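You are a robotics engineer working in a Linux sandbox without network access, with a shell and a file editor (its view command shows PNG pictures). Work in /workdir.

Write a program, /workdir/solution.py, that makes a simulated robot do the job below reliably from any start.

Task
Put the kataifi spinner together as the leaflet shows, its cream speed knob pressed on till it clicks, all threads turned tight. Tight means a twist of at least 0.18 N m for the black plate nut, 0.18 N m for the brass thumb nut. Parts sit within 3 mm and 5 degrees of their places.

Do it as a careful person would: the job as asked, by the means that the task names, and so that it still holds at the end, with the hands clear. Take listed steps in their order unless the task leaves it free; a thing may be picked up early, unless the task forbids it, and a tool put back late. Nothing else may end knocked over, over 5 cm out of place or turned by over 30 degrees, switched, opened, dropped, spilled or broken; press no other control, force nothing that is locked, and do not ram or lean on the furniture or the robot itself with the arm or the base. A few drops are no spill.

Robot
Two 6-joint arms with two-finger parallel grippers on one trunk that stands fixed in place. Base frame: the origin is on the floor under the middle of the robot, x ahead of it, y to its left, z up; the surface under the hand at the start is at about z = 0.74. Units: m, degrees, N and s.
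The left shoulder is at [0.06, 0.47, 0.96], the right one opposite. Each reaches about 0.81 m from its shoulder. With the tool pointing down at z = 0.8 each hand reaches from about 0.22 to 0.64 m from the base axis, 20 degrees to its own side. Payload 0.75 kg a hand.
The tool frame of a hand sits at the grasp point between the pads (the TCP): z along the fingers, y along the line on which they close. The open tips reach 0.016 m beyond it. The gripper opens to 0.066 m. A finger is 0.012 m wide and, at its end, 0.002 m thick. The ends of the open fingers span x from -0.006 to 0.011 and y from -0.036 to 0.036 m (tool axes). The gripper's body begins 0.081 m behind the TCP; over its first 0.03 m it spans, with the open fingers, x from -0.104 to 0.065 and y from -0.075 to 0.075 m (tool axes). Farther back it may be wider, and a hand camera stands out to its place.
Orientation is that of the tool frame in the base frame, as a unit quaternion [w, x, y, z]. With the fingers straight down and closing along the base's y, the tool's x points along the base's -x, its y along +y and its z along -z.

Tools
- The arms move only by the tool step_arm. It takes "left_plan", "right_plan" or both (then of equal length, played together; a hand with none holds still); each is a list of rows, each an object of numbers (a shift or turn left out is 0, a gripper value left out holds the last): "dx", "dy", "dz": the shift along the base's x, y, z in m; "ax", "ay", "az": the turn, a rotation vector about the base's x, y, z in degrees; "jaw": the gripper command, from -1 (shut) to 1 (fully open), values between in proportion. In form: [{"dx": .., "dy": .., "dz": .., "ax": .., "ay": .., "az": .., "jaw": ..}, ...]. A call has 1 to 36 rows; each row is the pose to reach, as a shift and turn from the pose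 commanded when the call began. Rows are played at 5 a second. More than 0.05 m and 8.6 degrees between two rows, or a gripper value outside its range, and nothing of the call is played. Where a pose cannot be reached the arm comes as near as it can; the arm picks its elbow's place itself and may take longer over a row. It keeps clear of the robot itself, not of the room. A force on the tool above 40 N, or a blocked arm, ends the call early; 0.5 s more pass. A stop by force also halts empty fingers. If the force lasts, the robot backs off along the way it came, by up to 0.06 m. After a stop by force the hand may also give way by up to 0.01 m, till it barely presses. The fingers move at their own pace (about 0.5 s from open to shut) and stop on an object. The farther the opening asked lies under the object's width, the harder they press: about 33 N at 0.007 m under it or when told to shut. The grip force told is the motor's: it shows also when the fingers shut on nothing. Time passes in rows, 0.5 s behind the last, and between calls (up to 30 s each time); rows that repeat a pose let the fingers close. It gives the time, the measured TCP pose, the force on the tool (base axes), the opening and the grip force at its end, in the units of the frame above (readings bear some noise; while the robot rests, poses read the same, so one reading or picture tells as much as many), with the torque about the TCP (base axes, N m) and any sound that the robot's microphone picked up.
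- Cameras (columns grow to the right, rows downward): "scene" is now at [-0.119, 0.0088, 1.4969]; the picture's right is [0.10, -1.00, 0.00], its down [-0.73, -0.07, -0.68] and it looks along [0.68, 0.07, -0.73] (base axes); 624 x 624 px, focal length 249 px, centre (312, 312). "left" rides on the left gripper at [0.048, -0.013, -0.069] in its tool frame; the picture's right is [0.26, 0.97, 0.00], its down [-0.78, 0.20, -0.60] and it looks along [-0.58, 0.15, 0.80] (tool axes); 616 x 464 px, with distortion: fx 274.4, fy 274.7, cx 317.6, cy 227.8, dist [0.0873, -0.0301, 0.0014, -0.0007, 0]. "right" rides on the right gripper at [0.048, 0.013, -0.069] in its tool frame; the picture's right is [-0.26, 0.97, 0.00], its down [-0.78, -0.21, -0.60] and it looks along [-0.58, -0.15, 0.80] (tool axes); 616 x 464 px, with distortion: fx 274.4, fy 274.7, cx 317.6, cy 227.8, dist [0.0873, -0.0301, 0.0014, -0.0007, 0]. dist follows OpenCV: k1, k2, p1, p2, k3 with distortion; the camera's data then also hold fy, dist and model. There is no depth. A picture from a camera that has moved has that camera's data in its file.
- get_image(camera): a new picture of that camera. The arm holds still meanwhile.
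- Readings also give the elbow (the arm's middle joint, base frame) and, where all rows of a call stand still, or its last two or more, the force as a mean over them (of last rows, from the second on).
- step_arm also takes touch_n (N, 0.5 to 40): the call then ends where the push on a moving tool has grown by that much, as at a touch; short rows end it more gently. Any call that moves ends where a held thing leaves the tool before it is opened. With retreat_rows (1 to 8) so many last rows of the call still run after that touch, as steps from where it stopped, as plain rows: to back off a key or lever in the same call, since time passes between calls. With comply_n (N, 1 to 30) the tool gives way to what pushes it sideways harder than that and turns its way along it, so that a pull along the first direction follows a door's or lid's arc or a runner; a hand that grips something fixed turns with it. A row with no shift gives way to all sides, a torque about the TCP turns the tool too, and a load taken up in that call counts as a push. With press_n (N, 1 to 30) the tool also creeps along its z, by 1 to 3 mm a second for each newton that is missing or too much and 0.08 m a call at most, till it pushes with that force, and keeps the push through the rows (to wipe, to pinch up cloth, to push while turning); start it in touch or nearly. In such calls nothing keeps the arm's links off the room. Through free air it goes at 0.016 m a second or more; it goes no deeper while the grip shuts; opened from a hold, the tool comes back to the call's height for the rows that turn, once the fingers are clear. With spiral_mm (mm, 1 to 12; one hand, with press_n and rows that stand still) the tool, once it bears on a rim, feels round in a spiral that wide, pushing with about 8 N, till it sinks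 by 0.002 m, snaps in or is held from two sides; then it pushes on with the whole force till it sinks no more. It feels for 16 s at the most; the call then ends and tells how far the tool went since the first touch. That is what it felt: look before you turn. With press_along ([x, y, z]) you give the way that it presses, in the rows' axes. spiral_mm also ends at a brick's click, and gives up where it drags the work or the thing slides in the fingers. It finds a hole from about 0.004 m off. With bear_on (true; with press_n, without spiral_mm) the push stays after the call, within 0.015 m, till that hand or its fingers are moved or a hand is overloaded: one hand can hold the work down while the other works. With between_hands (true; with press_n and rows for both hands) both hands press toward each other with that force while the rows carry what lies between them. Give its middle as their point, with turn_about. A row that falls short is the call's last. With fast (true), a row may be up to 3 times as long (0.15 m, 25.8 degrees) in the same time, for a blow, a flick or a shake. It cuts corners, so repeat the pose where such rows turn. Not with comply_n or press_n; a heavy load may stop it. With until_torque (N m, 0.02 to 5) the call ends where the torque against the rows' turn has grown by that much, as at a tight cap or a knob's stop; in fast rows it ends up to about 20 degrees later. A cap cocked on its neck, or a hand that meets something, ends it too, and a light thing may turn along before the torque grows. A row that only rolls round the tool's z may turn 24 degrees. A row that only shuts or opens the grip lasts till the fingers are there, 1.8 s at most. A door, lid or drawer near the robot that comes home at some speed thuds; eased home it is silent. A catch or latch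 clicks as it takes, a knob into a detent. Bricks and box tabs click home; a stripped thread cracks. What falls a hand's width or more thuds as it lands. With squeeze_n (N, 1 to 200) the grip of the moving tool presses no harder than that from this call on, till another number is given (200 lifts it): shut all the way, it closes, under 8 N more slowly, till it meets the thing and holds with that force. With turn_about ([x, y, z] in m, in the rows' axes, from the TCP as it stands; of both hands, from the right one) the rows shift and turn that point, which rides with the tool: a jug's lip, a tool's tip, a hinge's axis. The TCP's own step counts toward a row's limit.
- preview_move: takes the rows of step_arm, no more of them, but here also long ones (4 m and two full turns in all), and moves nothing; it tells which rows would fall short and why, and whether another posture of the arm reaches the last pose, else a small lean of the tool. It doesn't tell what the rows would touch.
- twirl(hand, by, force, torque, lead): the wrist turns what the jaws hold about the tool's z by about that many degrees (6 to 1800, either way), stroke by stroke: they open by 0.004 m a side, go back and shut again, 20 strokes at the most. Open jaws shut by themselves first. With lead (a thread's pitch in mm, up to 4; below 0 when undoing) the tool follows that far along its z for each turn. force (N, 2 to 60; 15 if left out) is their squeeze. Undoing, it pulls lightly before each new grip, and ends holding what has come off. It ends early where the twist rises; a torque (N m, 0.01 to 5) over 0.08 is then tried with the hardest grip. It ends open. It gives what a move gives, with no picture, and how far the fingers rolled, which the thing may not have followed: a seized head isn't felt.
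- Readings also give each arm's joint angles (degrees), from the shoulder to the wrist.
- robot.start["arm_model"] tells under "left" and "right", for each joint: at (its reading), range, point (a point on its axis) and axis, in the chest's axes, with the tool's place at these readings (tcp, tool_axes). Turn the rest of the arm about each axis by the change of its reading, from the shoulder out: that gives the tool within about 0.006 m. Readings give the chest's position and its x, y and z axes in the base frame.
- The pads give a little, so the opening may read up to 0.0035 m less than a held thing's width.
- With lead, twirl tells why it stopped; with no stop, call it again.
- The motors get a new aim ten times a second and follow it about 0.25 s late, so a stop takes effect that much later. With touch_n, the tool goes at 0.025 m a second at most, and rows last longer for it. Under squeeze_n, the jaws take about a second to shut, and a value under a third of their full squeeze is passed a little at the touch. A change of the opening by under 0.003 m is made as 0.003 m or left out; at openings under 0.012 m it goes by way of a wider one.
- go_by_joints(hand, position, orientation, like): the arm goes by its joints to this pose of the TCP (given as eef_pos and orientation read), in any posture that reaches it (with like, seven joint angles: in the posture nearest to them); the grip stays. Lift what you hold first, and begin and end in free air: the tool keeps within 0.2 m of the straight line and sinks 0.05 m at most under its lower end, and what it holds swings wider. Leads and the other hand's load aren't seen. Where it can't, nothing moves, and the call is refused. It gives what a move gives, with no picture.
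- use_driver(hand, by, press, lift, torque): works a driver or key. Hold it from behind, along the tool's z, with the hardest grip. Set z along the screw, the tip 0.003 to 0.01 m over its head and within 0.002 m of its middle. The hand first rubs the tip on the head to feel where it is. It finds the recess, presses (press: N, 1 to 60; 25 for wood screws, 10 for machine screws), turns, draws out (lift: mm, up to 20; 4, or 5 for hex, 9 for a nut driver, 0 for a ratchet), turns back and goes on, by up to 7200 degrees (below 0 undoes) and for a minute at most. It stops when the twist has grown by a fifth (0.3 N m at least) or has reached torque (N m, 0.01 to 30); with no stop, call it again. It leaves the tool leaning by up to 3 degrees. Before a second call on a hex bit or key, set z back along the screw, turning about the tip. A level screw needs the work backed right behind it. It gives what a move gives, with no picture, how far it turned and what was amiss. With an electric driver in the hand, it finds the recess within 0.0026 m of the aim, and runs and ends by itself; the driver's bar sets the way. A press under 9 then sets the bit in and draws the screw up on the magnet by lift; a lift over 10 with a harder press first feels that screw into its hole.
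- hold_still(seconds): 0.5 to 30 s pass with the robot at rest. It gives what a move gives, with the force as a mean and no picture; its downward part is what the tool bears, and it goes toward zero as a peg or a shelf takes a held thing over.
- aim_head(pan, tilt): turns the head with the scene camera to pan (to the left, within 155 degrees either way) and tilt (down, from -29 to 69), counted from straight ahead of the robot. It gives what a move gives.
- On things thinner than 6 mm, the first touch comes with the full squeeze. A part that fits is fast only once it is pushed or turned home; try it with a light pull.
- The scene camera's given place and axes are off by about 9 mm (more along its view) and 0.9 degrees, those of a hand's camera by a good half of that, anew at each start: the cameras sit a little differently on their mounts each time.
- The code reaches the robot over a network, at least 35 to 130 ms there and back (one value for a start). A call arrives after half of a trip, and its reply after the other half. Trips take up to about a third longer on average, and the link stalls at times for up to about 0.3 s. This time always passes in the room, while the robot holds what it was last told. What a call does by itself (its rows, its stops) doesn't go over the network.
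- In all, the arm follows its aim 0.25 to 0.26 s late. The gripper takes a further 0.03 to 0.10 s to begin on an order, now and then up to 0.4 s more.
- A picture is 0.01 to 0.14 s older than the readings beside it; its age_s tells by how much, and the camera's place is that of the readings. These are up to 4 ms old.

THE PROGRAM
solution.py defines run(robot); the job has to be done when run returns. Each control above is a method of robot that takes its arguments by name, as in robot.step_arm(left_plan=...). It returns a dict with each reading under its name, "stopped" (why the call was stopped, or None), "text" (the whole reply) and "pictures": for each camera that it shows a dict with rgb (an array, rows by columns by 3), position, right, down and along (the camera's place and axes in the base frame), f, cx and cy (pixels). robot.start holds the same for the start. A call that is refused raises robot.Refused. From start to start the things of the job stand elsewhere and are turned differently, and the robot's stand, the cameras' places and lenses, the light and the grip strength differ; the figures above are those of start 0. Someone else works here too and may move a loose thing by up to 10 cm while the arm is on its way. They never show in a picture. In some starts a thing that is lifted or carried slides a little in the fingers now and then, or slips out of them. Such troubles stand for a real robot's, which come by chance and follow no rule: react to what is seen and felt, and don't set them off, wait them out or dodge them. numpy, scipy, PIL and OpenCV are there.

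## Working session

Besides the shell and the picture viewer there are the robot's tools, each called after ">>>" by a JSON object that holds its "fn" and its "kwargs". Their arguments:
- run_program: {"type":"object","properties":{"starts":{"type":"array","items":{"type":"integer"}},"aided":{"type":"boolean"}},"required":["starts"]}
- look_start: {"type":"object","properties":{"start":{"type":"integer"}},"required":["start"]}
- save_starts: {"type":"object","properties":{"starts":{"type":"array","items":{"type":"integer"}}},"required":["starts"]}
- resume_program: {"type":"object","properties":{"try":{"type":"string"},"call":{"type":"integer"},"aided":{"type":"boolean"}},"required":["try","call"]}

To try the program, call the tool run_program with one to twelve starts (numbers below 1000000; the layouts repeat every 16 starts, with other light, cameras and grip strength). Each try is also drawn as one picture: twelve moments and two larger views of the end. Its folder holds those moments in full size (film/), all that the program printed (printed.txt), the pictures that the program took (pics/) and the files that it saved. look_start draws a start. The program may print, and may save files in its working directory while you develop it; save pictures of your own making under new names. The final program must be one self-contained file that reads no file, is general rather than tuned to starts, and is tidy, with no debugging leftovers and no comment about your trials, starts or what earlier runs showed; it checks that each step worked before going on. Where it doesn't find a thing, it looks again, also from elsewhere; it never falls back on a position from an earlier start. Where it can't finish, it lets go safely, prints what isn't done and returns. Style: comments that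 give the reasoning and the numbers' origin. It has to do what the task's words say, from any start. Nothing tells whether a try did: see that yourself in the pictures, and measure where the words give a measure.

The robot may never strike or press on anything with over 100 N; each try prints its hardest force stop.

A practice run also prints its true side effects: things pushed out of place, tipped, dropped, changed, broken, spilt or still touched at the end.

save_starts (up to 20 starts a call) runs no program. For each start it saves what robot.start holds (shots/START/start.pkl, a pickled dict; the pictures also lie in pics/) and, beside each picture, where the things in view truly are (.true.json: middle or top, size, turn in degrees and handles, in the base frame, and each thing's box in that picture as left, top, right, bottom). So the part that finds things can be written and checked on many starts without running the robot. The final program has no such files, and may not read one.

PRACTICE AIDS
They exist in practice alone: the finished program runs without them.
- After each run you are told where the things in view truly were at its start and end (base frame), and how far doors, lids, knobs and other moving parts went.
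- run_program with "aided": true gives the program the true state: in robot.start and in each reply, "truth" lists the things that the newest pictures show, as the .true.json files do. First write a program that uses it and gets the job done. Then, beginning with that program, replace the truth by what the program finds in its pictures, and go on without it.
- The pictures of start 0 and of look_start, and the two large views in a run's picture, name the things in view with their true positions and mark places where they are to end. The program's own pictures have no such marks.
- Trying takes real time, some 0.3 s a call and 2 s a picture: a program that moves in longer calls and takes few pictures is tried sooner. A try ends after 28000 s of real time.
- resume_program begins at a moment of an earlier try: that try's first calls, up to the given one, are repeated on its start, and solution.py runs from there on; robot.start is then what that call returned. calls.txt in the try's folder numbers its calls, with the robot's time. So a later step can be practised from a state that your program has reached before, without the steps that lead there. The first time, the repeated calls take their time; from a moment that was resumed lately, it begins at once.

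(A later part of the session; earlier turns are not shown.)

```bash
cd /workdir; cat src/i_job.py
```

```text
# ----------------------------------------------------------------------------
# Taking a part from one place to another
# ----------------------------------------------------------------------------

PICK_PLAYS = (16, 8, 4)  # mm by which the jaws are wider than a part: as a rule, and in tight room
PLACE_PLAYS = (8, 5)
PADS = pose([0.0028, 0, 0.009])  # about where the pads bear on a part
NEAR = 0.035  # the room that a finger needs beside a part, with a tall neighbour
HOME = 2.2 * MM  # the 3 mm asked, less what a measurement may be off


def gripping(arm, width):
    """Whether the shut jaws stand at this width; the pads give by up to 3.5 mm."""
    return -4 < arm.opening / MM - width < 1.5


def ends(part):
    """The points of a long part's underside by which it has to be guided; of a round one, the middle."""
    return np.outer([-0.45, 0.45], X) * np.ptp(part.shape.skin[:, 0]) * (HOLDS[part.kind][2] == 180)


def lengthwise(T):
    """A long part's pose, slid either way: its long edges fit wherever it is along them."""
    return [T @ pose(x * MM * X) for x in range(-24, 25, 4)]


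class Mover(Bench):
    failures = 0  # in the present step

    def on_base(self, x, y, z):
        return self.base.pose @ pose(np.array([x, y, z]) * MM)

    def nearest_hand(self, part):
        return min(self.hands, key=lambda hand: norm(hand.arm.tool[:3, 3] - part.middle))

    def resting(self, part, hold):
        """The berth from which a part is taken: it has to rise off any peg, and above its neighbours."""
        if part.berth is not None:
            return Berth(hold, part.pose, max(part.berth.entry - (part.pose - part.berth.pose)[2, 3], 0))
        if part.kind == "nozzle" and part.pose[2, 2] > 0.7:
            return Berth(hold, part.pose, NOZZLE_NECK * MM)
        return Berth(hold, part.pose, 0, 0.018 + min(np.ptp(apply(part.pose, part.shape.skin)[:, 2]), 0.03))

    def plan(self, hand, part, source, targets, limit=np.inf):
        """The cost of taking part from source to one of the targets, the grip's place and opening."""
        poses, costs = grips(source.kind)
        # After a failure, chance has a say, so that the same is not tried over and over.
        costs = costs + min(self.failures, 3) * np.random.default_rng(self.failures).random(len(costs))
        around = self.obstacles(without=part)
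        with_part = self.obstacles(without=part)
        with_part.groups += Obstacles([(part.shape, source.pose)]).groups
        pick = Reach(hand, [source], poses, with_part, PICK_PLAYS)
        if not pick.cost.min() < limit:
            return np.inf, None, None
        cost, k, places = cheapest([pick, Reach(hand, targets, poses, around, PLACE_PLAYS)], costs, limit)
        return (cost, None, None) if k is None else (cost, pick.tools[places[0], k], pick.opening[places[0], k])

    def look_at(self, hand, part, slant):
        """A picture of a part from close by, about slant degrees off the vertical."""
        hand.arm.set_opening(FULL_OPENING) if hand.arm.opening < 0.06 and self.is_clear(hand) else None
        size = np.ptp(part.shape.skin, axis=0).max()
        q, tools = vantages(hand.eye, part.middle, [0.14 + 0.35 * size, 0.18 + 0.35 * size], (0, 12, 24, 36, 48))
        cameras = (tools @ hand.eye.mount)[:, :3, 3]
        offset = cameras - part.middle
        costs = 300 * norm(offset) + 80 * np.abs(norm(unit(offset)[:, :2]) - np.sin(np.radians(slant)))
        costs += 0.15 * norm((q - hand.arm.joints) * EFFORT) + 5 * strain(q) + 10 * self.failures * self.rng.random(len(q))
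        costs += 50 * crosses(part.middle, cameras, [s for other in self.parts if other is not part and not
                                                     overlap(part, other) for s in other.solids])
        view = self.look_from(hand, q, tools, costs)
        if view is None:
            raise Trouble(f"cannot get a look at the {part.kind}")
        return view

    def is_clear(self, hand):
        """Whether the jaws can open all the way where they are."""
        fingers = np.concatenate([gripper_skin(hand.name, opening)[0] for opening in (0.02, 0.04, FULL_OPENING)])
        return self.obstacles().clearance(hand.arm.tool, fingers)[0] > 5 * MM

    def inspect(self, hand, part):
        """Notes exactly where a part lies, and whether its neighbours are still where they were."""
        view = self.look_at(hand, part, 0)
        self.confirm(part, view, 5)
        if HOLDS[part.kind][2] == 90:
            part.pose = part.pose @ spin((square_turn(part, view) - yaw_of(part.pose)) * Z)
            self.confirm(part, view, 1)
        self.recheck([view])
        if self.lost:
            raise Trouble(f"something near the {part.kind} has been moved")

    def confirm(self, part, view, shift):
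        """Corrects a part's pose by one view, or gives the part up."""
        fit = fit_part(part, [view], self.hiding(part), shift, 3)
        dbg("   confirm", view.index, fit and (round(fit.share, 2), fit.count, mmdeg(change(inv(part.pose) @ fit.pose))))
        if fit is None or fit.total < 12:
            return
        if fit.share >= 0.35:
            part.pose = levelled(fit.pose, part.pose)
            return
        # It may have rolled or slid a little way when it was let go, or have come to lean on something.
        guesses = [pose([x, y, 0]) @ part.pose for x in np.linspace(-0.014, 0.014, 5) for y in np.linspace(-0.014, 0.014, 5)]
        sighting = [(part.shape, view, view.camera, self.hiding(part))]
        fit = best_fit(guesses, resting_spread(part, [4, 4, 2], [2, 2, 6]), sighting, (12, 7, 4, 2))
        dbg("   farther", round(fit.share, 2), fit.count, mmdeg(change(inv(part.pose) @ fit.pose)))
        part.pose = fit.pose
        if fit.share < 0.55 or fit.count < 12 or any(overlap(part, other) for other in self.loose(part.kind) if other is not part):
            self.lose(part)
        raise Trouble(f"the {part.kind} is not where it was")

    def pick(self, hand, part, targets):
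        arm, hold = hand.arm, targets[0].kind
        width, height, _ = HOLDS[hold]
        self.inspect(hand, part)
        source = self.resting(part, hold)
        cost, tool, opening = self.plan(hand, part, source, targets)
        if tool is None:
            raise Trouble(f"no grip for the {part.kind}")
        grip = inv(part.pose) @ tool
        dbg("pick", hold, hand.name, round(cost, 1), "lean", round(angle(tool[:3, 2], -Z)), "cam low" if tool[2, 0] < 0 else "cam high", arm.inverse(tool).round(), round(opening / MM))
        arm.set_opening(opening)
        self.travel(hand, arm.inverse(raised(tool, source.rise)))
        self.confirm(part, hand.eye.look(), 2)
        tool = part.pose @ grip
        arm.descend(tool, np.clip((opening - width * MM) / 3, 1.2 * MM, 2.5 * MM))
        arm.set_opening(0)
        dbg("   closed", arm.opening, arm.reading("grip_force"), mmdeg(change(inv(tool) @ arm.tool)))
        if not gripping(arm, width):
            self.lose(part)
            raise Trouble(f"the {part.kind} did not come between the fingers")
        self.parts.remove(part)
        if part.kind == "rack" and part.home is None:
            part.home = part.pose
        part.berth = None
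        hand.hold(part)
        hand.in_hand, hand.source, hand.width = inv(arm.tool) @ part.pose, source, width
        hand.in_hand[1, 3] -= apply(hand.in_hand, height * MM * Z)[1]  # the jaws centre it
        arm.slide(raised(arm.tool, source.rise), 0.35)
        self.see_in_hand(hand)

    def see_in_hand(self, hand):
        """Measures how the part sits. The pads fix all but a slide between them and a pivot about them."""
        part, held = hand.held, hand.in_hand
        if not gripping(hand.arm, hand.width):
            raise Trouble(f"the {part.kind} has slipped")
        view = hand.eye.look()
        carry = carry_over(inv(held) @ PADS)
        spread = carry @ spread_of([2, 0.3, 2], [0.5, 2, 0.5]) @ carry.T
        if HOLDS[part.kind][2] == 90:  # a round part can also roll between them, which shows by its square hole
            spread += spread_of(0, [0, 0, 3])
        sighting = [(part.shape, view, hand.eye.mount, placed(self.base.solids, inv(view.tool)))]
        details = spread, sighting, (12, 8, 5, 3, 2)
        fit = Fit(held, *details)
        if fit.share < 0.6:  # it may have slid farther than the first search reaches
            slides = self.rng.normal(0, [5 * MM, 0, 5 * MM, 0, np.radians(6), 0], (24, 6))
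            other = best_fit([PADS @ nudge(x) @ inv(PADS) @ held for x in slides], *details)
            fit = other if other.count > 1.25 * fit.count + 2 else fit
        if HOLDS[part.kind][2] >= 180:
            fit = best_fit(lengthwise(fit.pose), *details)
        dbg("   in hand", view.index, round(fit.share, 2), fit.count, mmdeg(np.linalg.solve(carry, change(inv(held) @ fit.pose))), note=(view.index, part.kind, held, fit.pose))
        if fit.share > 0.3:
            hand.in_hand = fit.pose
        return view

    def carry(self, hand, targets):
        """Takes what the hand holds to above the best of the targets; returns the pose to put it in."""
        for slack in (0, 4, 8):  # for a part that sits otherwise in the fingers than planned
            reach = Reach(hand, targets, inv(hand.in_hand)[None], self.obstacles(), PLACE_PLAYS, slack)
            cost, k, places = cheapest([reach], np.zeros(1))
            if k is not None:
                break
        else:
            raise Trouble(f"cannot take the {hand.held.kind} to its place")
        i = places[0]
        self.travel(hand, hand.arm.inverse(raised(reach.tools[i, 0], reach.berths[i].rise)))
        return reach.berths[i], reach.places[i], reach.opening[i, 0]

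    def lower(self, hand, berth, place):
        """Lowers what the hand holds till it bears; tells how high its middle and its ends stay."""
        arm, part = hand.arm, hand.held
        holes = ends(part)

        def heights():
            dbg("      at", mmdeg(change(inv(place) @ arm.tool @ hand.in_hand)), arm.reading("force"))
            return (apply(arm.tool @ hand.in_hand, holes) - apply(place, holes))[:, 2]

        above = raised(place, berth.entry + 2.5 * MM) @ inv(hand.in_hand)
        # Pegs and holes have about 1.5 mm of play and chamfer between them.
        arm.descend(above, 0.9 * MM if berth.entry else 3 * MM, apply(hand.in_hand, holes))
        dbg(snap="over " + part.kind)
        left, stuck = heights().mean(), 0
        # The heights are good to 2 mm, and feeling round with a part that is home would drag the base along.
        while left > berth.proud + (3.5 if stuck else 1.5) * MM and stuck < (2 if berth.entry else 1):
            arm.press(5, spiral_mm=3) if stuck else arm.press(3, left - berth.proud)
            before, left = left, heights().mean()
            # A plain press goes 80 mm at most; if it went less, the part is bearing on something.
            stuck = 0 if before - left > (2 * MM if stuck else 0.07) else stuck + 1
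        self.see_in_hand(hand)
        return heights()

    def put(self, hand, targets):
        """Puts what the hand holds on the best of the targets, and lets go."""
        arm, part = hand.arm, hand.held
        berth, place, opening = self.carry(hand, targets)
        for _ in range(3):
            view = self.see_in_hand(hand)
            if berth.seat:
                before = self.base.pose
                self.follow_base(view, placed(part.shape.solids, view.tool @ hand.in_hand))
                place = self.base.pose @ inv(before) @ place
            left = self.lower(hand, berth, place)
            # Once it is well on its pegs it is let go, for a part that wedges in the fingers then slides home.
            if left.max() < max(berth.proud + 4 * MM, berth.entry - 8 * MM if berth.entry else 6 * MM):
                break
            arm.slide(raised(arm.tool, max(berth.rise - left.min(), 0)))
        else:
            raise Trouble(f"the {part.kind} does not go into its place")
        twist = yaw_of(inv(place) @ arm.tool @ hand.in_hand)
        if HOLDS[part.kind][2] == 90 and berth.seat and 2 < abs(twist) < 8:  # a square hole has 5 degrees of play
            dbg("   untwist", twist)
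            arm.slide(place @ spin(-twist * Z) @ inv(place) @ arm.tool)
            arm.press(3)
        part.pose = raised(place, berth.proud) if berth.entry else levelled(arm.tool @ hand.in_hand, place)
        part.berth = berth
        arm.set_opening(opening)
        hand.hold(None)
        self.parts.append(part)
        arm.slide(raised(arm.tool, max(berth.rise - left.min(), 0.02)), 0.5)

    def is_down(self, hand, part, most):
        """Whether a part stands on its seat, nowhere higher than most; gives it up if it is not near it."""
        yaw, found = yaw_of(inv(self.base.pose) @ part.pose), []
        for slant in (36, 22, 48):  # bad news is checked from elsewhere
            view = self.look_at(hand, part, slant)
            seat = self.follow_base(view) @ flat(*np.array(part.berth.seat) * MM, yaw)
            details = resting_spread(part, [0.6, 0.6, 4], 1.5), [(part.shape, view, view.camera, self.hiding(part))], (8, 5, 3, 2)
            fit = max((Fit(raised(seat, height), *details) for height in np.arange(0, part.berth.entry + 0.003, 0.006)),
                      key=lambda fit: fit.share)
            if HOLDS[part.kind][2] == 180:
                fit = best_fit(lengthwise(fit.pose), *details)
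            off = inv(seat) @ fit.pose
            dbg("   SEAT", part.kind, view.index, round(fit.share, 2), fit.count, mmdeg(change(off)), truth(part), note=(view.index, part.kind, inv(view.tool) @ seat, inv(view.tool) @ fit.pose))
            if fit.share > 0.35 and (norm(off[:2, 3]) < 3 * MM or part.kind == "lid"):  # all else is on pegs
                found.append(change(off))
                off = nudge(np.median(found, 0))
                # Its ends are measured a millimetre less well than its middle.
                height = max(off[2, 3], apply(off, ends(part))[:, 2].max() - 1 * MM)
                seated = norm(off[:2, 3]) < 2.7 * MM and height < most and angle(off[:3, 2], Z) < 4
                on_pegs = flat(0, 0, max(off[2, 3], 0)) if seated or part.kind != "lid" else off
                part.pose = self.on_base(*part.berth.seat) @ spin(yaw * Z) @ on_pegs
                if seated:
                    return True
        if not found:
            self.lose(part)
            raise Trouble(f"the {part.kind} is not on its seat")
        return False

    def withdraw(self, hand):
        """Takes a hand straight up until it is clear, or as far as it can go."""
        tools = np.array([raised(hand.arm.tool, height) for height in np.arange(0, 0.14, 0.01)])
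        tools = tools[:np.argmin(np.r_[within_limits(hand.arm.inverse(tools), -8), False])]
        if len(tools) > 1:
            k = np.argmax(np.r_[self.obstacles().clearance(tools[:-1], hand.skin()) > 0.015, True])
            if k or not hand.held:
                hand.arm.slide(tools[max(k, 1)])

    def let_go(self, hand):
        """The last resort for a part that can be taken nowhere: lowers it until it bears, and opens."""
        arm = hand.arm
        for _ in range(5):
            height = arm.tool[2, 3]
            arm.press(3, 0.08)
            if height - arm.tool[2, 3] < 0.06:
                break
        arm.set_opening(min(arm.opening + 8 * MM, FULL_OPENING))

    def recover(self):
        """After a failure: gets both hands clear and empty, and notes a part that has slipped out."""
        for hand in self.hands:
            arm = hand.arm
            if hand.held and hand.source is None:
                self.let_go(hand)
            if hand.held and not gripping(arm, hand.width):
                dbg("   SLIPPED", hand.held.kind, arm.opening, arm.tool[:3, 3])
                self.lost.append(arm.tool[:2, 3])
                hand.hold(None)
            if not hand.held and arm.reading("grip_force") > 5:
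                arm.set_opening(min(arm.opening + 8 * MM, FULL_OPENING))
            if np.abs(arm.joints - hand.parked)[:3].max() > 5:
                self.withdraw(hand)
            if hand.held:
                part, source, hand.source = hand.held, hand.source, None
                self.see_in_hand(hand)
                spots = self.clear_spots(part, range(0, 360, 30), 0.03)
                spots = spots[np.argsort(norm(spots[:, :3, 3] - arm.tool[:3, 3]))[:60]]
                self.put(hand, [source] + [Berth(source.kind, T, 0) for T in spots])

    def off_the_wall(self, part):
        """The shift that gives a finger room between a part on the table and the base."""
        wall = Obstacles([(BASE_BOX, self.base.pose)])
        ways = np.array([X, Y, -X, -Y]) @ self.base.pose[:3, :3].T
        gaps = wall.clearance([pose(0.01 * way) @ part.pose for way in ways], part.shape.skin, 0.1, False) - 0.01
        needed = gaps.max() < NEAR - 5 * MM and part.middle[2] < TABLE + 0.04
        return needed * np.clip(NEAR - gaps.max(), 0.012, 0.03) * ways[gaps.argmax()]

    def shove(self, part):
        """Pushes a part away from the base's wall with the tips of the shut fingers."""
        self.inspect(self.nearest_hand(part), part)
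        shift, others, own = self.off_the_wall(part), self.obstacles(without=part), Obstacles([(part.shape, part.pose)])
        away, shares = unit(shift), np.linspace(0.4, 1, 7)
        free = others.clearance([pose(share * shift) @ part.pose for share in shares], part.shape.skin, table=False) > 1 * MM
        shift = shift * shares[max(np.argmin(np.r_[free, False]) - 1, 0)] + 2 * MM * away
        # The hand leans away from the wall, so that the fingers' thick roots stay clear of it.
        azimuth, sideways = np.degrees(np.arctan2(away[1], away[0])), np.cross(Z, away)
        turns = np.array([spin((azimuth + a) * Z) @ spin(lean * Y) @ spin((roll - a) * Z) @ pose(R=DOWN)
                          for a in (-45, 0, 45) for lean in (15, 22, 30) for roll in range(0, 360, 45)])
        tips = gripper_skin("left", 0)[0]
        turns[:, :2, 3] = part.middle[:2] - 0.016 * turns[:, :2, 2]
        turns[:, 2, 3] = part.middle[2] - 2.5 * MM - (turns[:, 2, :3] @ tips.T).min(1)
        tools, costs = [], []
        for back, aside in ((back, aside) for back in np.arange(4, 32, 1.5) for aside in (0, -8, 8, -16, 16)):
            some = pose((aside * sideways - back * away) * MM) @ turns
            # The tips may graze the part as they come down behind it, and they must meet it as they push.
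            gaps = np.minimum(others.clearance(some, tips, 0.004, False), own.clearance(some, tips, 0.004, False) + 1.5 * MM)
            meets = own.clearance(pose(6 * MM * away) @ some, tips, 0.004, False) < -1 * MM
            tools.append(some[(gaps > MM) & meets])
            costs.append(8 * ramp(gaps, 0.004, 0.001)[(gaps > MM) & meets] + abs(aside) / 8)
        tools, costs = np.concatenate(tools), np.concatenate(costs)
        stages = np.array([raised(tools, 0.06), tools, pose(shift) @ tools])
        costs = np.array([costs + strain(hand.arm.inverse(stages)).max(0) for hand in self.hands])
        costs += min(self.failures, 3) * self.rng.random(costs.shape)
        for k in np.argsort(costs, None)[:np.isfinite(costs).sum()]:
            hand, tool = self.hands[k // len(tools)], tools[k % len(tools)]
            way_down = [raised(tool, height) for height in (0, 0.01, 0.02, 0.04, 0.06)]
            if (others.clearance(way_down, tips, table=False).min() > MM
                    and others.clearance(way_down, gripper_skin(hand.name, 0)[1]).min() > 0.008):
                break
        else:
            raise Trouble(f"cannot get at the {part.kind}")
        dbg("shove", part.kind, hand.name, round(norm(shift), 3), hand.arm.inverse(tool).round(), round(costs.flat[k], 1), (apply(inv(part.pose), apply(tool, 0.016 * Z)) / MM).round(1))
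        hand.arm.set_opening(0)
        self.travel(hand, hand.arm.inverse(raised(tool, 0.06)))
        hand.arm.descend(tool, 1.2 * MM)
        self.lose(part)
        hand.arm.slide(pose(shift) @ tool, 0.1)
        hand.arm.slide(raised(hand.arm.tool, 0.06))
```

```bash
cd /workdir; cat src/j_job.py
```

```text
# ----------------------------------------------------------------------------
# The job
# ----------------------------------------------------------------------------

# The leaflet's steps: the kind of part, its seats in the base's frame, the height at which
# it first meets what it goes on or into, and how far it then stands proud of its seat (mm).
STEPS = [
    ("hub", [(0, 0, BASE_TOP)], SPINDLE_TOP, 0),
    ("plate", [(0, 0, 64)], SPINDLE_TOP, 0),
    ("plate nut", [(0, 0, 86)], SPINDLE_TOP, 7),
    ("sleeve", [(x, 0, BASE_TOP) for x in POSTS], POST_TOP, 0),
    ("bar", [(0, 0, 112)], POST_TOP, 0),
    ("nozzle", [(x, 0, 122 - NOZZLE_NECK) for x in NOZZLE_HOLES], 122, 0),
    ("hopper", [(0, 0, 122)], POST_TOP, 0),
    ("thumb nut", [(x, 0, 136) for x in POSTS], POST_TOP, 7),
    ("lid", [(0, 0, 172)], 178, 0),
    ("knob", [(*SHAFT, 53)], SHAFT_TOP, 2),
]
PATIENCE = 10  # the failures within one step after which the job is given up
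MISHAPS = (Trouble, ValueError)  # the latter from a fit that has nothing to go by
PITCH = 1.25 * MM  # M8
TIGHT = 0.3  # N m: the 0.18 asked, and room for the joints' friction in the reading
TURN_PLAY = 9  # mm by which the jaws open between strokes
EXTRA_MOVE = 5  # what a second move costs, in the units of strain
Move = collections.namedtuple("Move", "cost hand part targets", defaults=(None,) * 3)


def distance(a, b):
    """The gap between two parts, up to 0.2 m."""
    return min(Obstacles([(p.shape, p.pose)]).clearance(q.pose, q.shape.skin, 0.2, False)[0] for p, q in ((a, b), (b, a)))


class Job(Mover):
    def open_seats(self, kind, seats, entry, proud):
        taken = [part.berth.seat for part in self.parts if part.kind == kind and part.fitted]
        return [Berth(kind, self.on_base(*seat), (entry - seat[2]) * MM, seat=seat, proud=proud * MM)
                for seat in seats if seat not in taken]

    def bridges(self):
        """Poses in which the plate lies across the gap between the base and the rack."""
        piers = [part for part in self.parts if part.kind in ("base", "rack") or (part.kind == "nozzle" and part.pose[2, 2] > 0.7)]
        points = np.concatenate([apply(part.pose, part.shape.skin) for part in piers])
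        for offset in [(x, y) for x in (-0.135, -0.15) for y in (-0.06, -0.03, 0, 0.03, 0.06)]:
            centre = self.base.pose[:2, 3] + offset
            N, d = hull(points[norm(points[:, :2] - centre) < 0.1])
            N, d = N[N[:, 2] > 0.1], d[N[:, 2] > 0.1]
            # It rests on the face of their hull that lies under its middle, if that is so for 12 mm around.
            heights = (d - (centre + 0.012 * circle(8)[:, :2]) @ N[:, :2].T) / N[:, 2]
            k = heights.mean(0).argmin()
            if angle(N[k], Z) < 9 and (heights[:, k] - heights.min(1)).max() < 0.5 * MM:
                T = pose([*centre, heights[:, k].mean()], turn(np.degrees(np.cross(Z, N[k]))))
                yield from (T @ spin(yaw * Z) for yaw in (0, 30, 60))

    def stands(self, part):
        """Places where a part can be set down to be taken anew, by the other hand if need be."""
        kind, racks = part.kind, [rack.pose for rack in self.loose("rack")]
        if kind == "plate":
            berths = [Berth(kind, T, 0) for T in self.bridges()]
        elif kind == "nozzle":
            spots, berths = self.clear_spots(part, range(0, 360, 45), 0.045), []
            for x, y in ((0.4, 0.27), (0.33, 0.1), (0.33, 0), (0.33, -0.1), (0.4, -0.27)) if len(spots) else ():
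                berths += [Berth(kind, T, 0) for T in spots[np.argsort(norm(spots[:, :2, 3] - [x, y]))[:8]]]
        else:
            xs = (-50, -25, 0, 25, 50) if HOLDS[kind][2] == 180 else (-72, -36, 0, 36, 72)
            ys = (0, -8, 8) if HOLDS[kind][2] == 180 else (0,)
            places = [rack @ pose(np.array([x, y, RACK_TOP]) * MM) for rack in racks for x in xs for y in ys]
            deck = 70 if any(other.kind == "plate" and other.fitted for other in self.parts) else BASE_TOP
            if not any(other.kind == "bar" and other.fitted for other in self.parts):
                places += [self.on_base(x, y, deck) for x in (-45, 0, 45) for y in (-65, 65)]
            berths = [Berth(kind, T, 0) for T in places]
        others = self.obstacles(without=part)
        return [berth for berth in berths if others.clearance(raised(berth.pose, 6 * MM), part.shape.skin, table=False)[0] > 4 * MM]

    def direct(self, parts, targets, limit=np.inf):
        """The cheapest single move of one of the parts to one of the targets."""
        best = Move(limit)
        for part in parts if targets else ():
            for hand in self.hands:
                cost = self.plan(hand, part, self.resting(part, targets[0].kind), targets, best.cost)[0]
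                if cost < best.cost:
                    best = Move(cost, hand, part, targets)
        return best

    def relay(self, parts, seats, limit):
        """The cheapest move to a stand, counting the move from there to a seat."""
        best = Move(limit)
        for part in parts if limit > EXTRA_MOVE else ():
            for stand in self.stands(part):
                rest = EXTRA_MOVE + min(self.plan(hand, part, stand, seats, best.cost - EXTRA_MOVE)[0] for hand in self.hands)
                move = self.direct([part], [stand], best.cost - rest) if rest < best.cost else Move(np.inf)
                if move.part:
                    best = move._replace(cost=move.cost + rest)
        return best

    def put_aside(self, other, parts):
        """A move that takes a part well away from the given ones: onto the table, or else onto the rack."""
        if any(part.middle[2] > other.top[2] - 0.012 and distance(part, other) < 3 * MM for part in self.parts[1:] if part is not other):
            return Move(np.inf)  # something lies on it
        wanted = Obstacles([(part.shape, pose(k * self.off_the_wall(part)) @ part.pose) for part in parts for k in (0, 1)])
        for margin in (0.06, 0.04, 0.025, 0.01, None):
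            if margin:
                spots = self.clear_spots(other, yaw_of(other.pose) + np.r_[-90:91:30, -8, 8], margin)
                berths = [Berth(other.kind, T, 0) for T in spots[self.rng.permutation(len(spots))[:150]]]
            else:
                berths = [stand for stand in self.stands(other) if other.kind != "rack" and stand.pose[2, 3] < TABLE + 0.04]
            berths = [berth for berth in berths if wanted.clearance(berth.pose, other.shape.skin, 0.05, False)[0] > NEAR]
            move = self.direct([other], berths, 12)
            if move.part:
                break
        return move

    def make_room(self, parts, seats, limit):
        """The cheapest move that takes a loose neighbour out of the way of one of the parts."""
        best, others = Move(limit), [other for other in self.parts[1:] if not other.fitted]
        for other in others if limit > EXTRA_MOVE else ():
            near = [part for part in parts if part is not other and distance(part, other) < NEAR * (1 + self.failures / 2)]
            if near:
                index = self.parts.index(other)
                self.parts.remove(other)
                then = self.direct(near, seats, best.cost - EXTRA_MOVE)
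                then = min(then, self.relay(near, seats, then.cost), key=lambda move: move.cost)
                self.parts.insert(index, other)
                # If no one neighbour is to blame, any is taken away, for several may be.
                if then.part or best.cost == np.inf:
                    move = self.put_aside(other, near)
                    if move.part:
                        best = move._replace(cost=min(then.cost, 100) + EXTRA_MOVE)
        return best

    def by_the_shank(self, parts, seats, limit):
        """If there is no other move, one that takes a nozzle by its shank to a clear spot."""
        for part in parts if limit == np.inf and parts[0].kind == "nozzle" else ():
            if any(distance(part, other) < NEAR for other in self.parts if other is not part):
                move = self.direct([part], [Berth("shank", stand.pose, 0) for stand in self.stands(part)])
                if move.part:
                    return move
        return Move(limit)

    def choose(self, parts, seats):
        """The best next move toward getting one of the parts onto one of the seats."""
        best = Move(np.inf)
        for way in (self.direct, self.relay, self.make_room, self.by_the_shank):
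            move = way(parts, seats, best.cost)
            best = move if move.part else best
        dbg("choose", parts[0].kind, round(best.cost, 1), best.part and (best.hand.name, best.part.kind, "direct" if best.targets is seats else "aside"))
        return best

    def bring(self, parts, seats):
        """Makes that move; if there is none, it frees a part that lies too near the base."""
        move = self.choose(parts, seats)
        if move.part:
            self.pick(move.hand, move.part, move.targets)
            self.put(move.hand, move.targets)
            return
        for part in parts:
            if self.off_the_wall(part).any():
                self.shove(part)
                raise Trouble(f"the {part.kind} lay too near the base")
        raise Trouble(f"found no way to move the {parts[0].kind}")

    def widest_stroke(self, hand, nut):
        """The worth of a hand's best stroke about a nut's axis, and the tool's poses along it."""
        poses, costs = (a[np.abs(np.array(LEANS) - 15) <= 35] for a in grips(nut.kind))
        tools = np.array([self.on_base(*nut.berth.seat) @ spin(-a * Z) for a in range(0, 360, 10)])[:, None] @ poses
        q = hand.arm.inverse(tools)
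        good = (strain(q) < 3) & (strain(hand.arm.inverse(raised(tools, 0.025))) < np.inf)
        fingers, body = gripper_skin(hand.name, (HOLDS[nut.kind][0] + TURN_PLAY) * MM)
        around = self.obstacles(without=nut)
        if good.any():
            clear = raised(tools[good], 2 * MM)
            good[good] = (around.clearance(clear, body, 0.01) > 6 * MM) & (around.clearance(clear, fingers, 0.005) > 1.5 * MM)
        links = good & np.roll(good, -1, 0) & (np.abs(np.roll(q, -1, 0) - q).max(-1) < 22)
        best = (-np.inf, None)
        for k, cost in enumerate(costs):
            for first in np.flatnonzero(links[:, k] & ~np.roll(links[:, k], 1)):
                n = min(np.roll(links[:, k], -first).argmin(), 24)
                best = max(best, (n - 3 * cost, np.roll(tools[:, k], -first, 0)[:n + 1]), key=lambda pair: pair[0])
        return best

    def tighten(self, nut):
        """Turns a nut down, stroke by stroke, until two strokes running end at the twist asked."""
        (_, tools), hand = max(((self.widest_stroke(hand, nut), hand) for hand in self.hands), key=lambda x: x[0][0])
        if tools is None or len(tools) < 4:
            raise Trouble(f"cannot get round the {nut.kind}")
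        arm, wide = hand.arm, (HOLDS[nut.kind][0] + TURN_PLAY) * MM
        dbg("tighten", nut.kind, hand.name, len(tools) * 10 - 10, "lean", round(angle(tools[0][:3, 2], -Z)))
        height = (nut.pose - self.on_base(*nut.berth.seat))[2, 3]
        arm.set_opening(wide)
        self.travel(hand, arm.inverse(raised(tools[0], height + 0.022)))
        arm.descend(raised(tools[0], height + 1 * MM), 2 * MM)
        turned, stops = 0, 0
        while stops < 2 and turned < 3200:  # 7 mm of thread are 2000 degrees
            path = arm.inverse(raised(tools, max(height - PITCH * turned / 360, 0) + 1 * MM))
            if turned or stops:
                back = arm.inverse(raised(tools[done::-1], max(height - PITCH * turned / 360, 0) + 4 * MM))
                arm.follow(back[1::2] if done > 2 else back, 2.4)
                arm.step(path[0], learn=False)
            start = arm.tool
            arm.set_opening(0)
            if not gripping(arm, HOLDS[nut.kind][0]):
                raise Trouble(f"the {nut.kind} did not come between the fingers")
            # A light push helps the thread to catch within the first turn and a half.
            push = dict(press_n=3, press_along=[0, 0, -1]) if turned < 540 and height > 3 * MM else {}
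            stopped = arm.follow(path[1:], 0.5 if stops else 1, until_torque=TIGHT, **push)
            arm.command = None if push else arm.command
            done = norm(path - arm.joints).argmin()
            dbg("      stroke", turned, done, mmdeg(change(inv(tools[0]) @ start))[:3], arm.opening, arm.reading("torque")[2], bool(stopped))
            arm.set_opening(wide)
            if stopped and "torque" not in stopped:
                raise Trouble(stopped)
            turned, stops = turned + 10 * done, (1 + stops * (done <= 3)) * bool(stopped)
        arm.slide(raised(arm.tool, 0.025))
        if not self.is_down(hand, nut, HOME) or stops < 2:
            raise Trouble(f"the {nut.kind} is not yet down and tight")

    def press_home(self, knob):
        """Presses on the knob's top with the tips of the shut fingers, ever harder until it clicks."""
        tips, body = gripper_skin("left", 0)
        tools = np.array([pose(R=lean_tool(azimuth, lean)) for lean in range(-40, 41, 5) for azimuth in range(0, 360, 15)])
        # The tips touch with their middle, or, if they lean, with their lower edge.
        touch = np.array([[2.8 - 4.9 * np.sign(tool[2, 0].round(3)), 0, 16] for tool in tools]) * MM
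        tools[:, :3, 3] = knob.top - np.einsum("kij,kj->ki", tools[:, :3, :3], touch)
        room = self.obstacles(without=knob).clearance(tools, np.r_[tips, body], 0.015)
        costs = np.where(room > 6 * MM, 3 * ramp(room, 0.015, 0.006) + 10 * (1 + tools[:, 2, 2]), np.inf)
        costs = np.array([costs + strain(hand.arm.inverse(np.array([raised(tools, 0.03), tools]))).max(0) for hand in self.hands])
        if costs.min() == np.inf:
            raise Trouble("cannot get at the knob")
        hand, tool = self.hands[costs.argmin() // len(tools)], tools[costs.argmin() % len(tools)]
        arm = hand.arm
        dbg("press_home", hand.name, round(costs.min(), 1), "lean", round(angle(tool[:3, 2], -Z)), arm.inverse(tool).round())
        arm.set_opening(0)
        self.travel(hand, arm.inverse(raised(tool, 0.03)))
        lead = np.zeros(3)
        for force in (17, 21, 25, 30):  # push fits take 6 to 30 N
            arm.descend(pose(lead + 3 * MM * Z) @ tool, 1.5 * MM)
            arm.press(3)
            dbg("      touch", mmdeg(change(inv(tool) @ arm.tool)), arm.reading("force"))
            arm.press(force, 0.012, firm=True)
            dbg("      press", force, mmdeg(change(inv(tool) @ arm.tool)), arm.reading("force"))
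            # Pushed off its middle, the knob jams; so the next push allows for how the tips have crept.
            lead = np.clip(lead - apply(arm.tool, 0.016 * Z) + apply(tool, 0.016 * Z), -5 * MM, 5 * MM) * [1, 1, 0]
            arm.slide(raised(tool, 0.016))
            if self.clicked():
                break
        if not self.is_down(hand, knob, HOME) or not self.clicked():
            raise Trouble("the knob has not clicked home")

    def clicked(self):
        return "snap" in self.link.heard or "click" in self.link.heard

    def finish(self, part):
        """Sees that a part which was put on its seat is home, and makes it fast if it has to be."""
        hand = self.nearest_hand(part)
        if not self.is_down(hand, part, part.berth.proud + HOME):
            seat, part.berth = part.berth, Berth(part.kind, part.berth.pose, part.berth.entry)
            self.pick(hand, part, [seat])
            self.put(hand, [seat])
            raise Trouble(f"the {part.kind} had not gone home")
        if part.kind.endswith("nut"):
            self.tighten(part)
        if part.kind == "knob":
            self.press_home(part)
        part.fast = True

    def put_back(self):
        """Takes the rack back if it was moved out of the way; tells whether it was."""
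        for rack in self.loose("rack"):
            if rack.home is not None:
                if norm((rack.pose - rack.home)[:3, 3]) > 0.02 or abs(yaw_of(inv(rack.home) @ rack.pose)) > 10:
                    self.bring([rack], [Berth(rack.kind, rack.home, 0)])
                    self.inspect(self.nearest_hand(rack), rack)
                    return True
                rack.home = None
        return False

    def find_seated(self, seats):
        """Looks whether a missing part has slipped out of the fingers onto one of its seats."""
        for berth in seats:
            part = Part(berth.kind, berth.pose)
            if self.missing(part.kind) > 0:
                part.berth = berth
                self.parts.append(part)
                with contextlib.suppress(Trouble):
                    self.is_down(self.nearest_hand(part), part, berth.entry)
        self.lost = []

    def advance(self, kind, *seating):
        """Makes the next move of a step; tells whether there was one to make."""
        unfinished = [part for part in self.parts if part.kind == kind and part.fitted and not part.fast]
        seats = self.open_seats(kind, *seating)
        if self.lost:
            self.search()
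        elif seats and not self.loose(kind) and not unfinished:
            self.find_seated(seats)
            self.search(everywhere=True)
            if self.missing(kind) == len(seats):
                self.failures += 3
                raise Trouble(f"cannot find the {kind}")
        elif unfinished:
            self.finish(unfinished[0])
        elif seats:
            self.bring(self.loose(kind), seats)
        else:
            return self.put_back()
        return True

    def do_step(self, step):
        self.failures, self.link.heard, upset = 0, [], False
        for _ in range(40 + 6 * len(step[1])):
            try:
                if upset:
                    self.recover()
                    upset = False
                if not self.advance(*step):
                    return
                dbg(snap="after " + step[0])
            except MISHAPS as trouble:
                self.failures, upset = self.failures + 1, True
                dbg("TROUBLE", trouble, "" if isinstance(trouble, Trouble) else _tb.format_exc(), snap="trouble")
                if self.failures > PATIENCE:
                    raise
        raise Trouble(f"getting nowhere with the {step[0]}")

    def stand_down(self):
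        """Ends with both hands empty and away from the work, and the rack in its place."""
        for _ in range(3):
            with contextlib.suppress(*MISHAPS):
                self.recover()
                self.search()
                self.put_back()
                for hand in self.hands:
                    self.go(hand, hand.parked)
                return


def run(robot):
    job, steps = Job(robot), list(STEPS)
    try:
        if not job.surveyed:
            job.survey()
            job.search(everywhere=True)
        while steps:
            job.do_step(steps[0])
            steps.pop(0)
        print("Done: the spinner is put together.")
    except MISHAPS as trouble:
        print(f"Not done: {', '.join(step[0] for step in steps)} ({trouble}).")
    if job.surveyed:
        job.stand_down()
```

```bash
cd /workdir; ls runs/025_start62 runs/025_start62/film | head -40; grep -n "SLIPPED\|TROUBLE\|LOST\|search\|pick \|choose" runs/025_start62/dbg.txt | cut -c1-170 | tail -75
```

```text
runs/025_start62:
calls.txt
dbg.txt
film
film.png
log.pkl
pics
printed.txt
solution.py

runs/025_start62/film:
00_0s.png
01_75s.png
02_126s.png
03_276s.png
04_548s.png
05_841s.png
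06_1042s.png
07_1462s.png
08_1997s.png
09_2605s.png
10_2886s.png
11_3251s.png
151:choose bar 1.2 ('left', 'bar', 'direct')
153:pick bar left 1.1 lean 25 cam low [-48.  29. 106. -36.  30.  71.] 56
169:choose nozzle 0.9 ('left', 'nozzle', 'direct')
171:pick nozzle left 0.9 lean 17 cam high [-16.  26. 123.  -7.  48. -12.] 30
187:choose nozzle 1.4 ('left', 'nozzle', 'direct')
189:pick nozzle left 1.4 lean 55 cam low [ -70.   42.   99.   60.   68. -138.] 30
205:choose nozzle 6.0 ('left', 'rack', 'aside')
207:pick rack left 0.9 lean 25 cam low [-50.  35. 101. -35.  29.  68.] 64
218:choose nozzle 1.0 ('right', 'nozzle', 'direct')
220:pick nozzle right 1.0 lean 22 cam high [ 60.  43.  86.  25.  36. 122.] 30
226:TROUBLE stopped in row 12 (right hand): the held thing left the tool; the commanded pose is now the measured one 
227:   SLIPPED nozzle 0.0 [ 0.34 -0.02  0.81]
228:search ['nozzle'] [ 0.22 -0.16] [0.48 0.12] 8
229:search ['nozzle'] [ 0.22 -0.53] [0.7  0.63] 4
231:choose nozzle 5.4 ('left', 'nozzle', 'direct')
233:pick nozzle left 5.2 lean 19 cam high [ -55.   42.   89.   -8.   31. -136.] 22
239:TROUBLE stopped in row 4 (left hand): the held thing left the tool; the commanded pose is now the measured one 
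240:   SLIPPED nozzle 0.0 [0.37 0.01 0.84]
241:search ['nozzle'] [ 0.23 -0.13] [0.51 0.15] 8
243:choose nozzle 1.6 ('right', 'nozzle', 'direct')
245:pick nozzle right 1.6 lean 17 cam high [ 53.  41.  90.  15.  35. 137.] 30
262:choose nozzle 5.8 ('left', 'nozzle', 'direct')
264:pick nozzle left 5.8 lean 21 cam low [-59.  42.  89.  21.  33.   8.] 22
280:choose nozzle 7.5 ('right', 'nozzle', 'direct')
282:pick nozzle right 7.5 lean 19 cam high [35. 44. 84. 24. 53.  8.] 18
297:choose nozzle 18.2 ('right', 'nozzle', 'aside')
299:pick nozzle right 11.3 lean 29 cam high [  56.   35.  108.  -52.   19. -140.] 18
310:choose nozzle 2.0 ('right', 'nozzle', 'direct')
314:TROUBLE the nozzle is not where it was 
315:choose nozzle 1.3 ('right', 'nozzle', 'direct')
317:pick nozzle right 1.3 lean 38 cam high [ 13.  24. 146.  93.  36.  17.] 30
332:choose rack 0.1 ('left', 'rack', 'direct')
334:pick rack left 0.1 lean 5 cam low [ -5.  32. 102.  -7.  47.  97.] 64
346:choose hopper 5.5 ('right', 'hopper', 'direct')
348:pick hopper right 5.5 lean 45 cam high [  35.   31.  116. -106.   25.  -46.] 66
364:choose thumb nut 0.1 ('right', 'thumb nut', 'direct')
366:pick thumb nut right 0.1 lean 15 cam low [ 23.  21. 130. -23.  38. 132.] 43
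409:choose thumb nut 1.0 ('left', 'thumb nut', 'direct')
411:pick thumb nut left 1.0 lean 25 cam low [-65.  53.  67. -11.  36.  23.] 43
416:TROUBLE stopped in row 5 (left hand): the held thing left the tool; the commanded pose is now the measured one 
417:   SLIPPED thumb nut 0.0 [ 0.3  -0.1   0.81]
418:search ['thumb nut'] [ 0.22 -0.24] [0.44 0.04] 8
420:choose thumb nut 1.2 ('left', 'thumb nut', 'direct')
422:pick thumb nut left 1.2 lean 25 cam low [-65.  52.  68. -11.  36.  22.] 43
428:TROUBLE stopped in row 8 (left hand): the held thing left the tool; the commanded pose is now the measured one 
429:   SLIPPED thumb nut 0.0 [ 0.34 -0.11  0.86]
430:search ['thumb nut'] [ 0.22 -0.25] [0.48 0.03] 8
431:search ['thumb nut'] [ 0.22 -0.53] [0.7  0.63] 4
433:choose thumb nut 1.9 ('left', 'thumb nut', 'direct')
435:pick thumb nut left 1.9 lean 30 cam low [-65.  55.  65. -15.  32.  25.] 43
469:TROUBLE the thumb nut does not go into its place 
477:choose thumb nut 1.0 ('left', 'thumb nut', 'direct')
479:pick thumb nut left 1.0 lean 35 cam low [-11.  40. 101. -56.  41. 113.] 43
512:TROUBLE the thumb nut does not go into its place 
520:choose thumb nut 1.0 ('left', 'thumb nut', 'direct')
522:pick thumb nut left 1.0 lean 25 cam low [-15.  38.  99. -38.  43. 103.] 43
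557:TROUBLE the thumb nut does not go into its place 
565:choose thumb nut 0.9 ('left', 'thumb nut', 'direct')
567:pick thumb nut left 0.9 lean 30 cam low [-12.  39.  99. -45.  45. 111.] 43
599:TROUBLE the thumb nut does not go into its place 
607:choose thumb nut 0.8 ('left', 'thumb nut', 'direct')
609:pick thumb nut left 0.8 lean 15 cam low [-24.  34. 104.  -5.  27.  10.] 43
641:TROUBLE the thumb nut does not go into its place 
649:choose thumb nut 1.6 ('left', 'thumb nut', 'direct')
651:pick thumb nut left 1.5 lean 0 cam high [-25.  37.  96.  -1.  47. -85.] 43
683:TROUBLE the thumb nut does not go into its place 
691:choose thumb nut 0.9 ('left', 'thumb nut', 'direct')
693:pick thumb nut left 0.8 lean 0 cam high [-25.  37.  95.  -1.  48. -85.] 43
725:TROUBLE the thumb nut does not go into its place 
733:choose thumb nut 1.0 ('left', 'thumb nut', 'direct')
735:pick thumb nut left 1.0 lean 15 cam low [-20.  40.  92. -18.  55. 121.] 43
767:TROUBLE the thumb nut does not go into its place 
775:choose thumb nut 0.5 ('left', 'thumb nut', 'direct')
777:pick thumb nut left 0.5 lean 15 cam low [-19.  39.  94. -19.  52. 114.] 43
812:TROUBLE the thumb nut does not go into its place 
```

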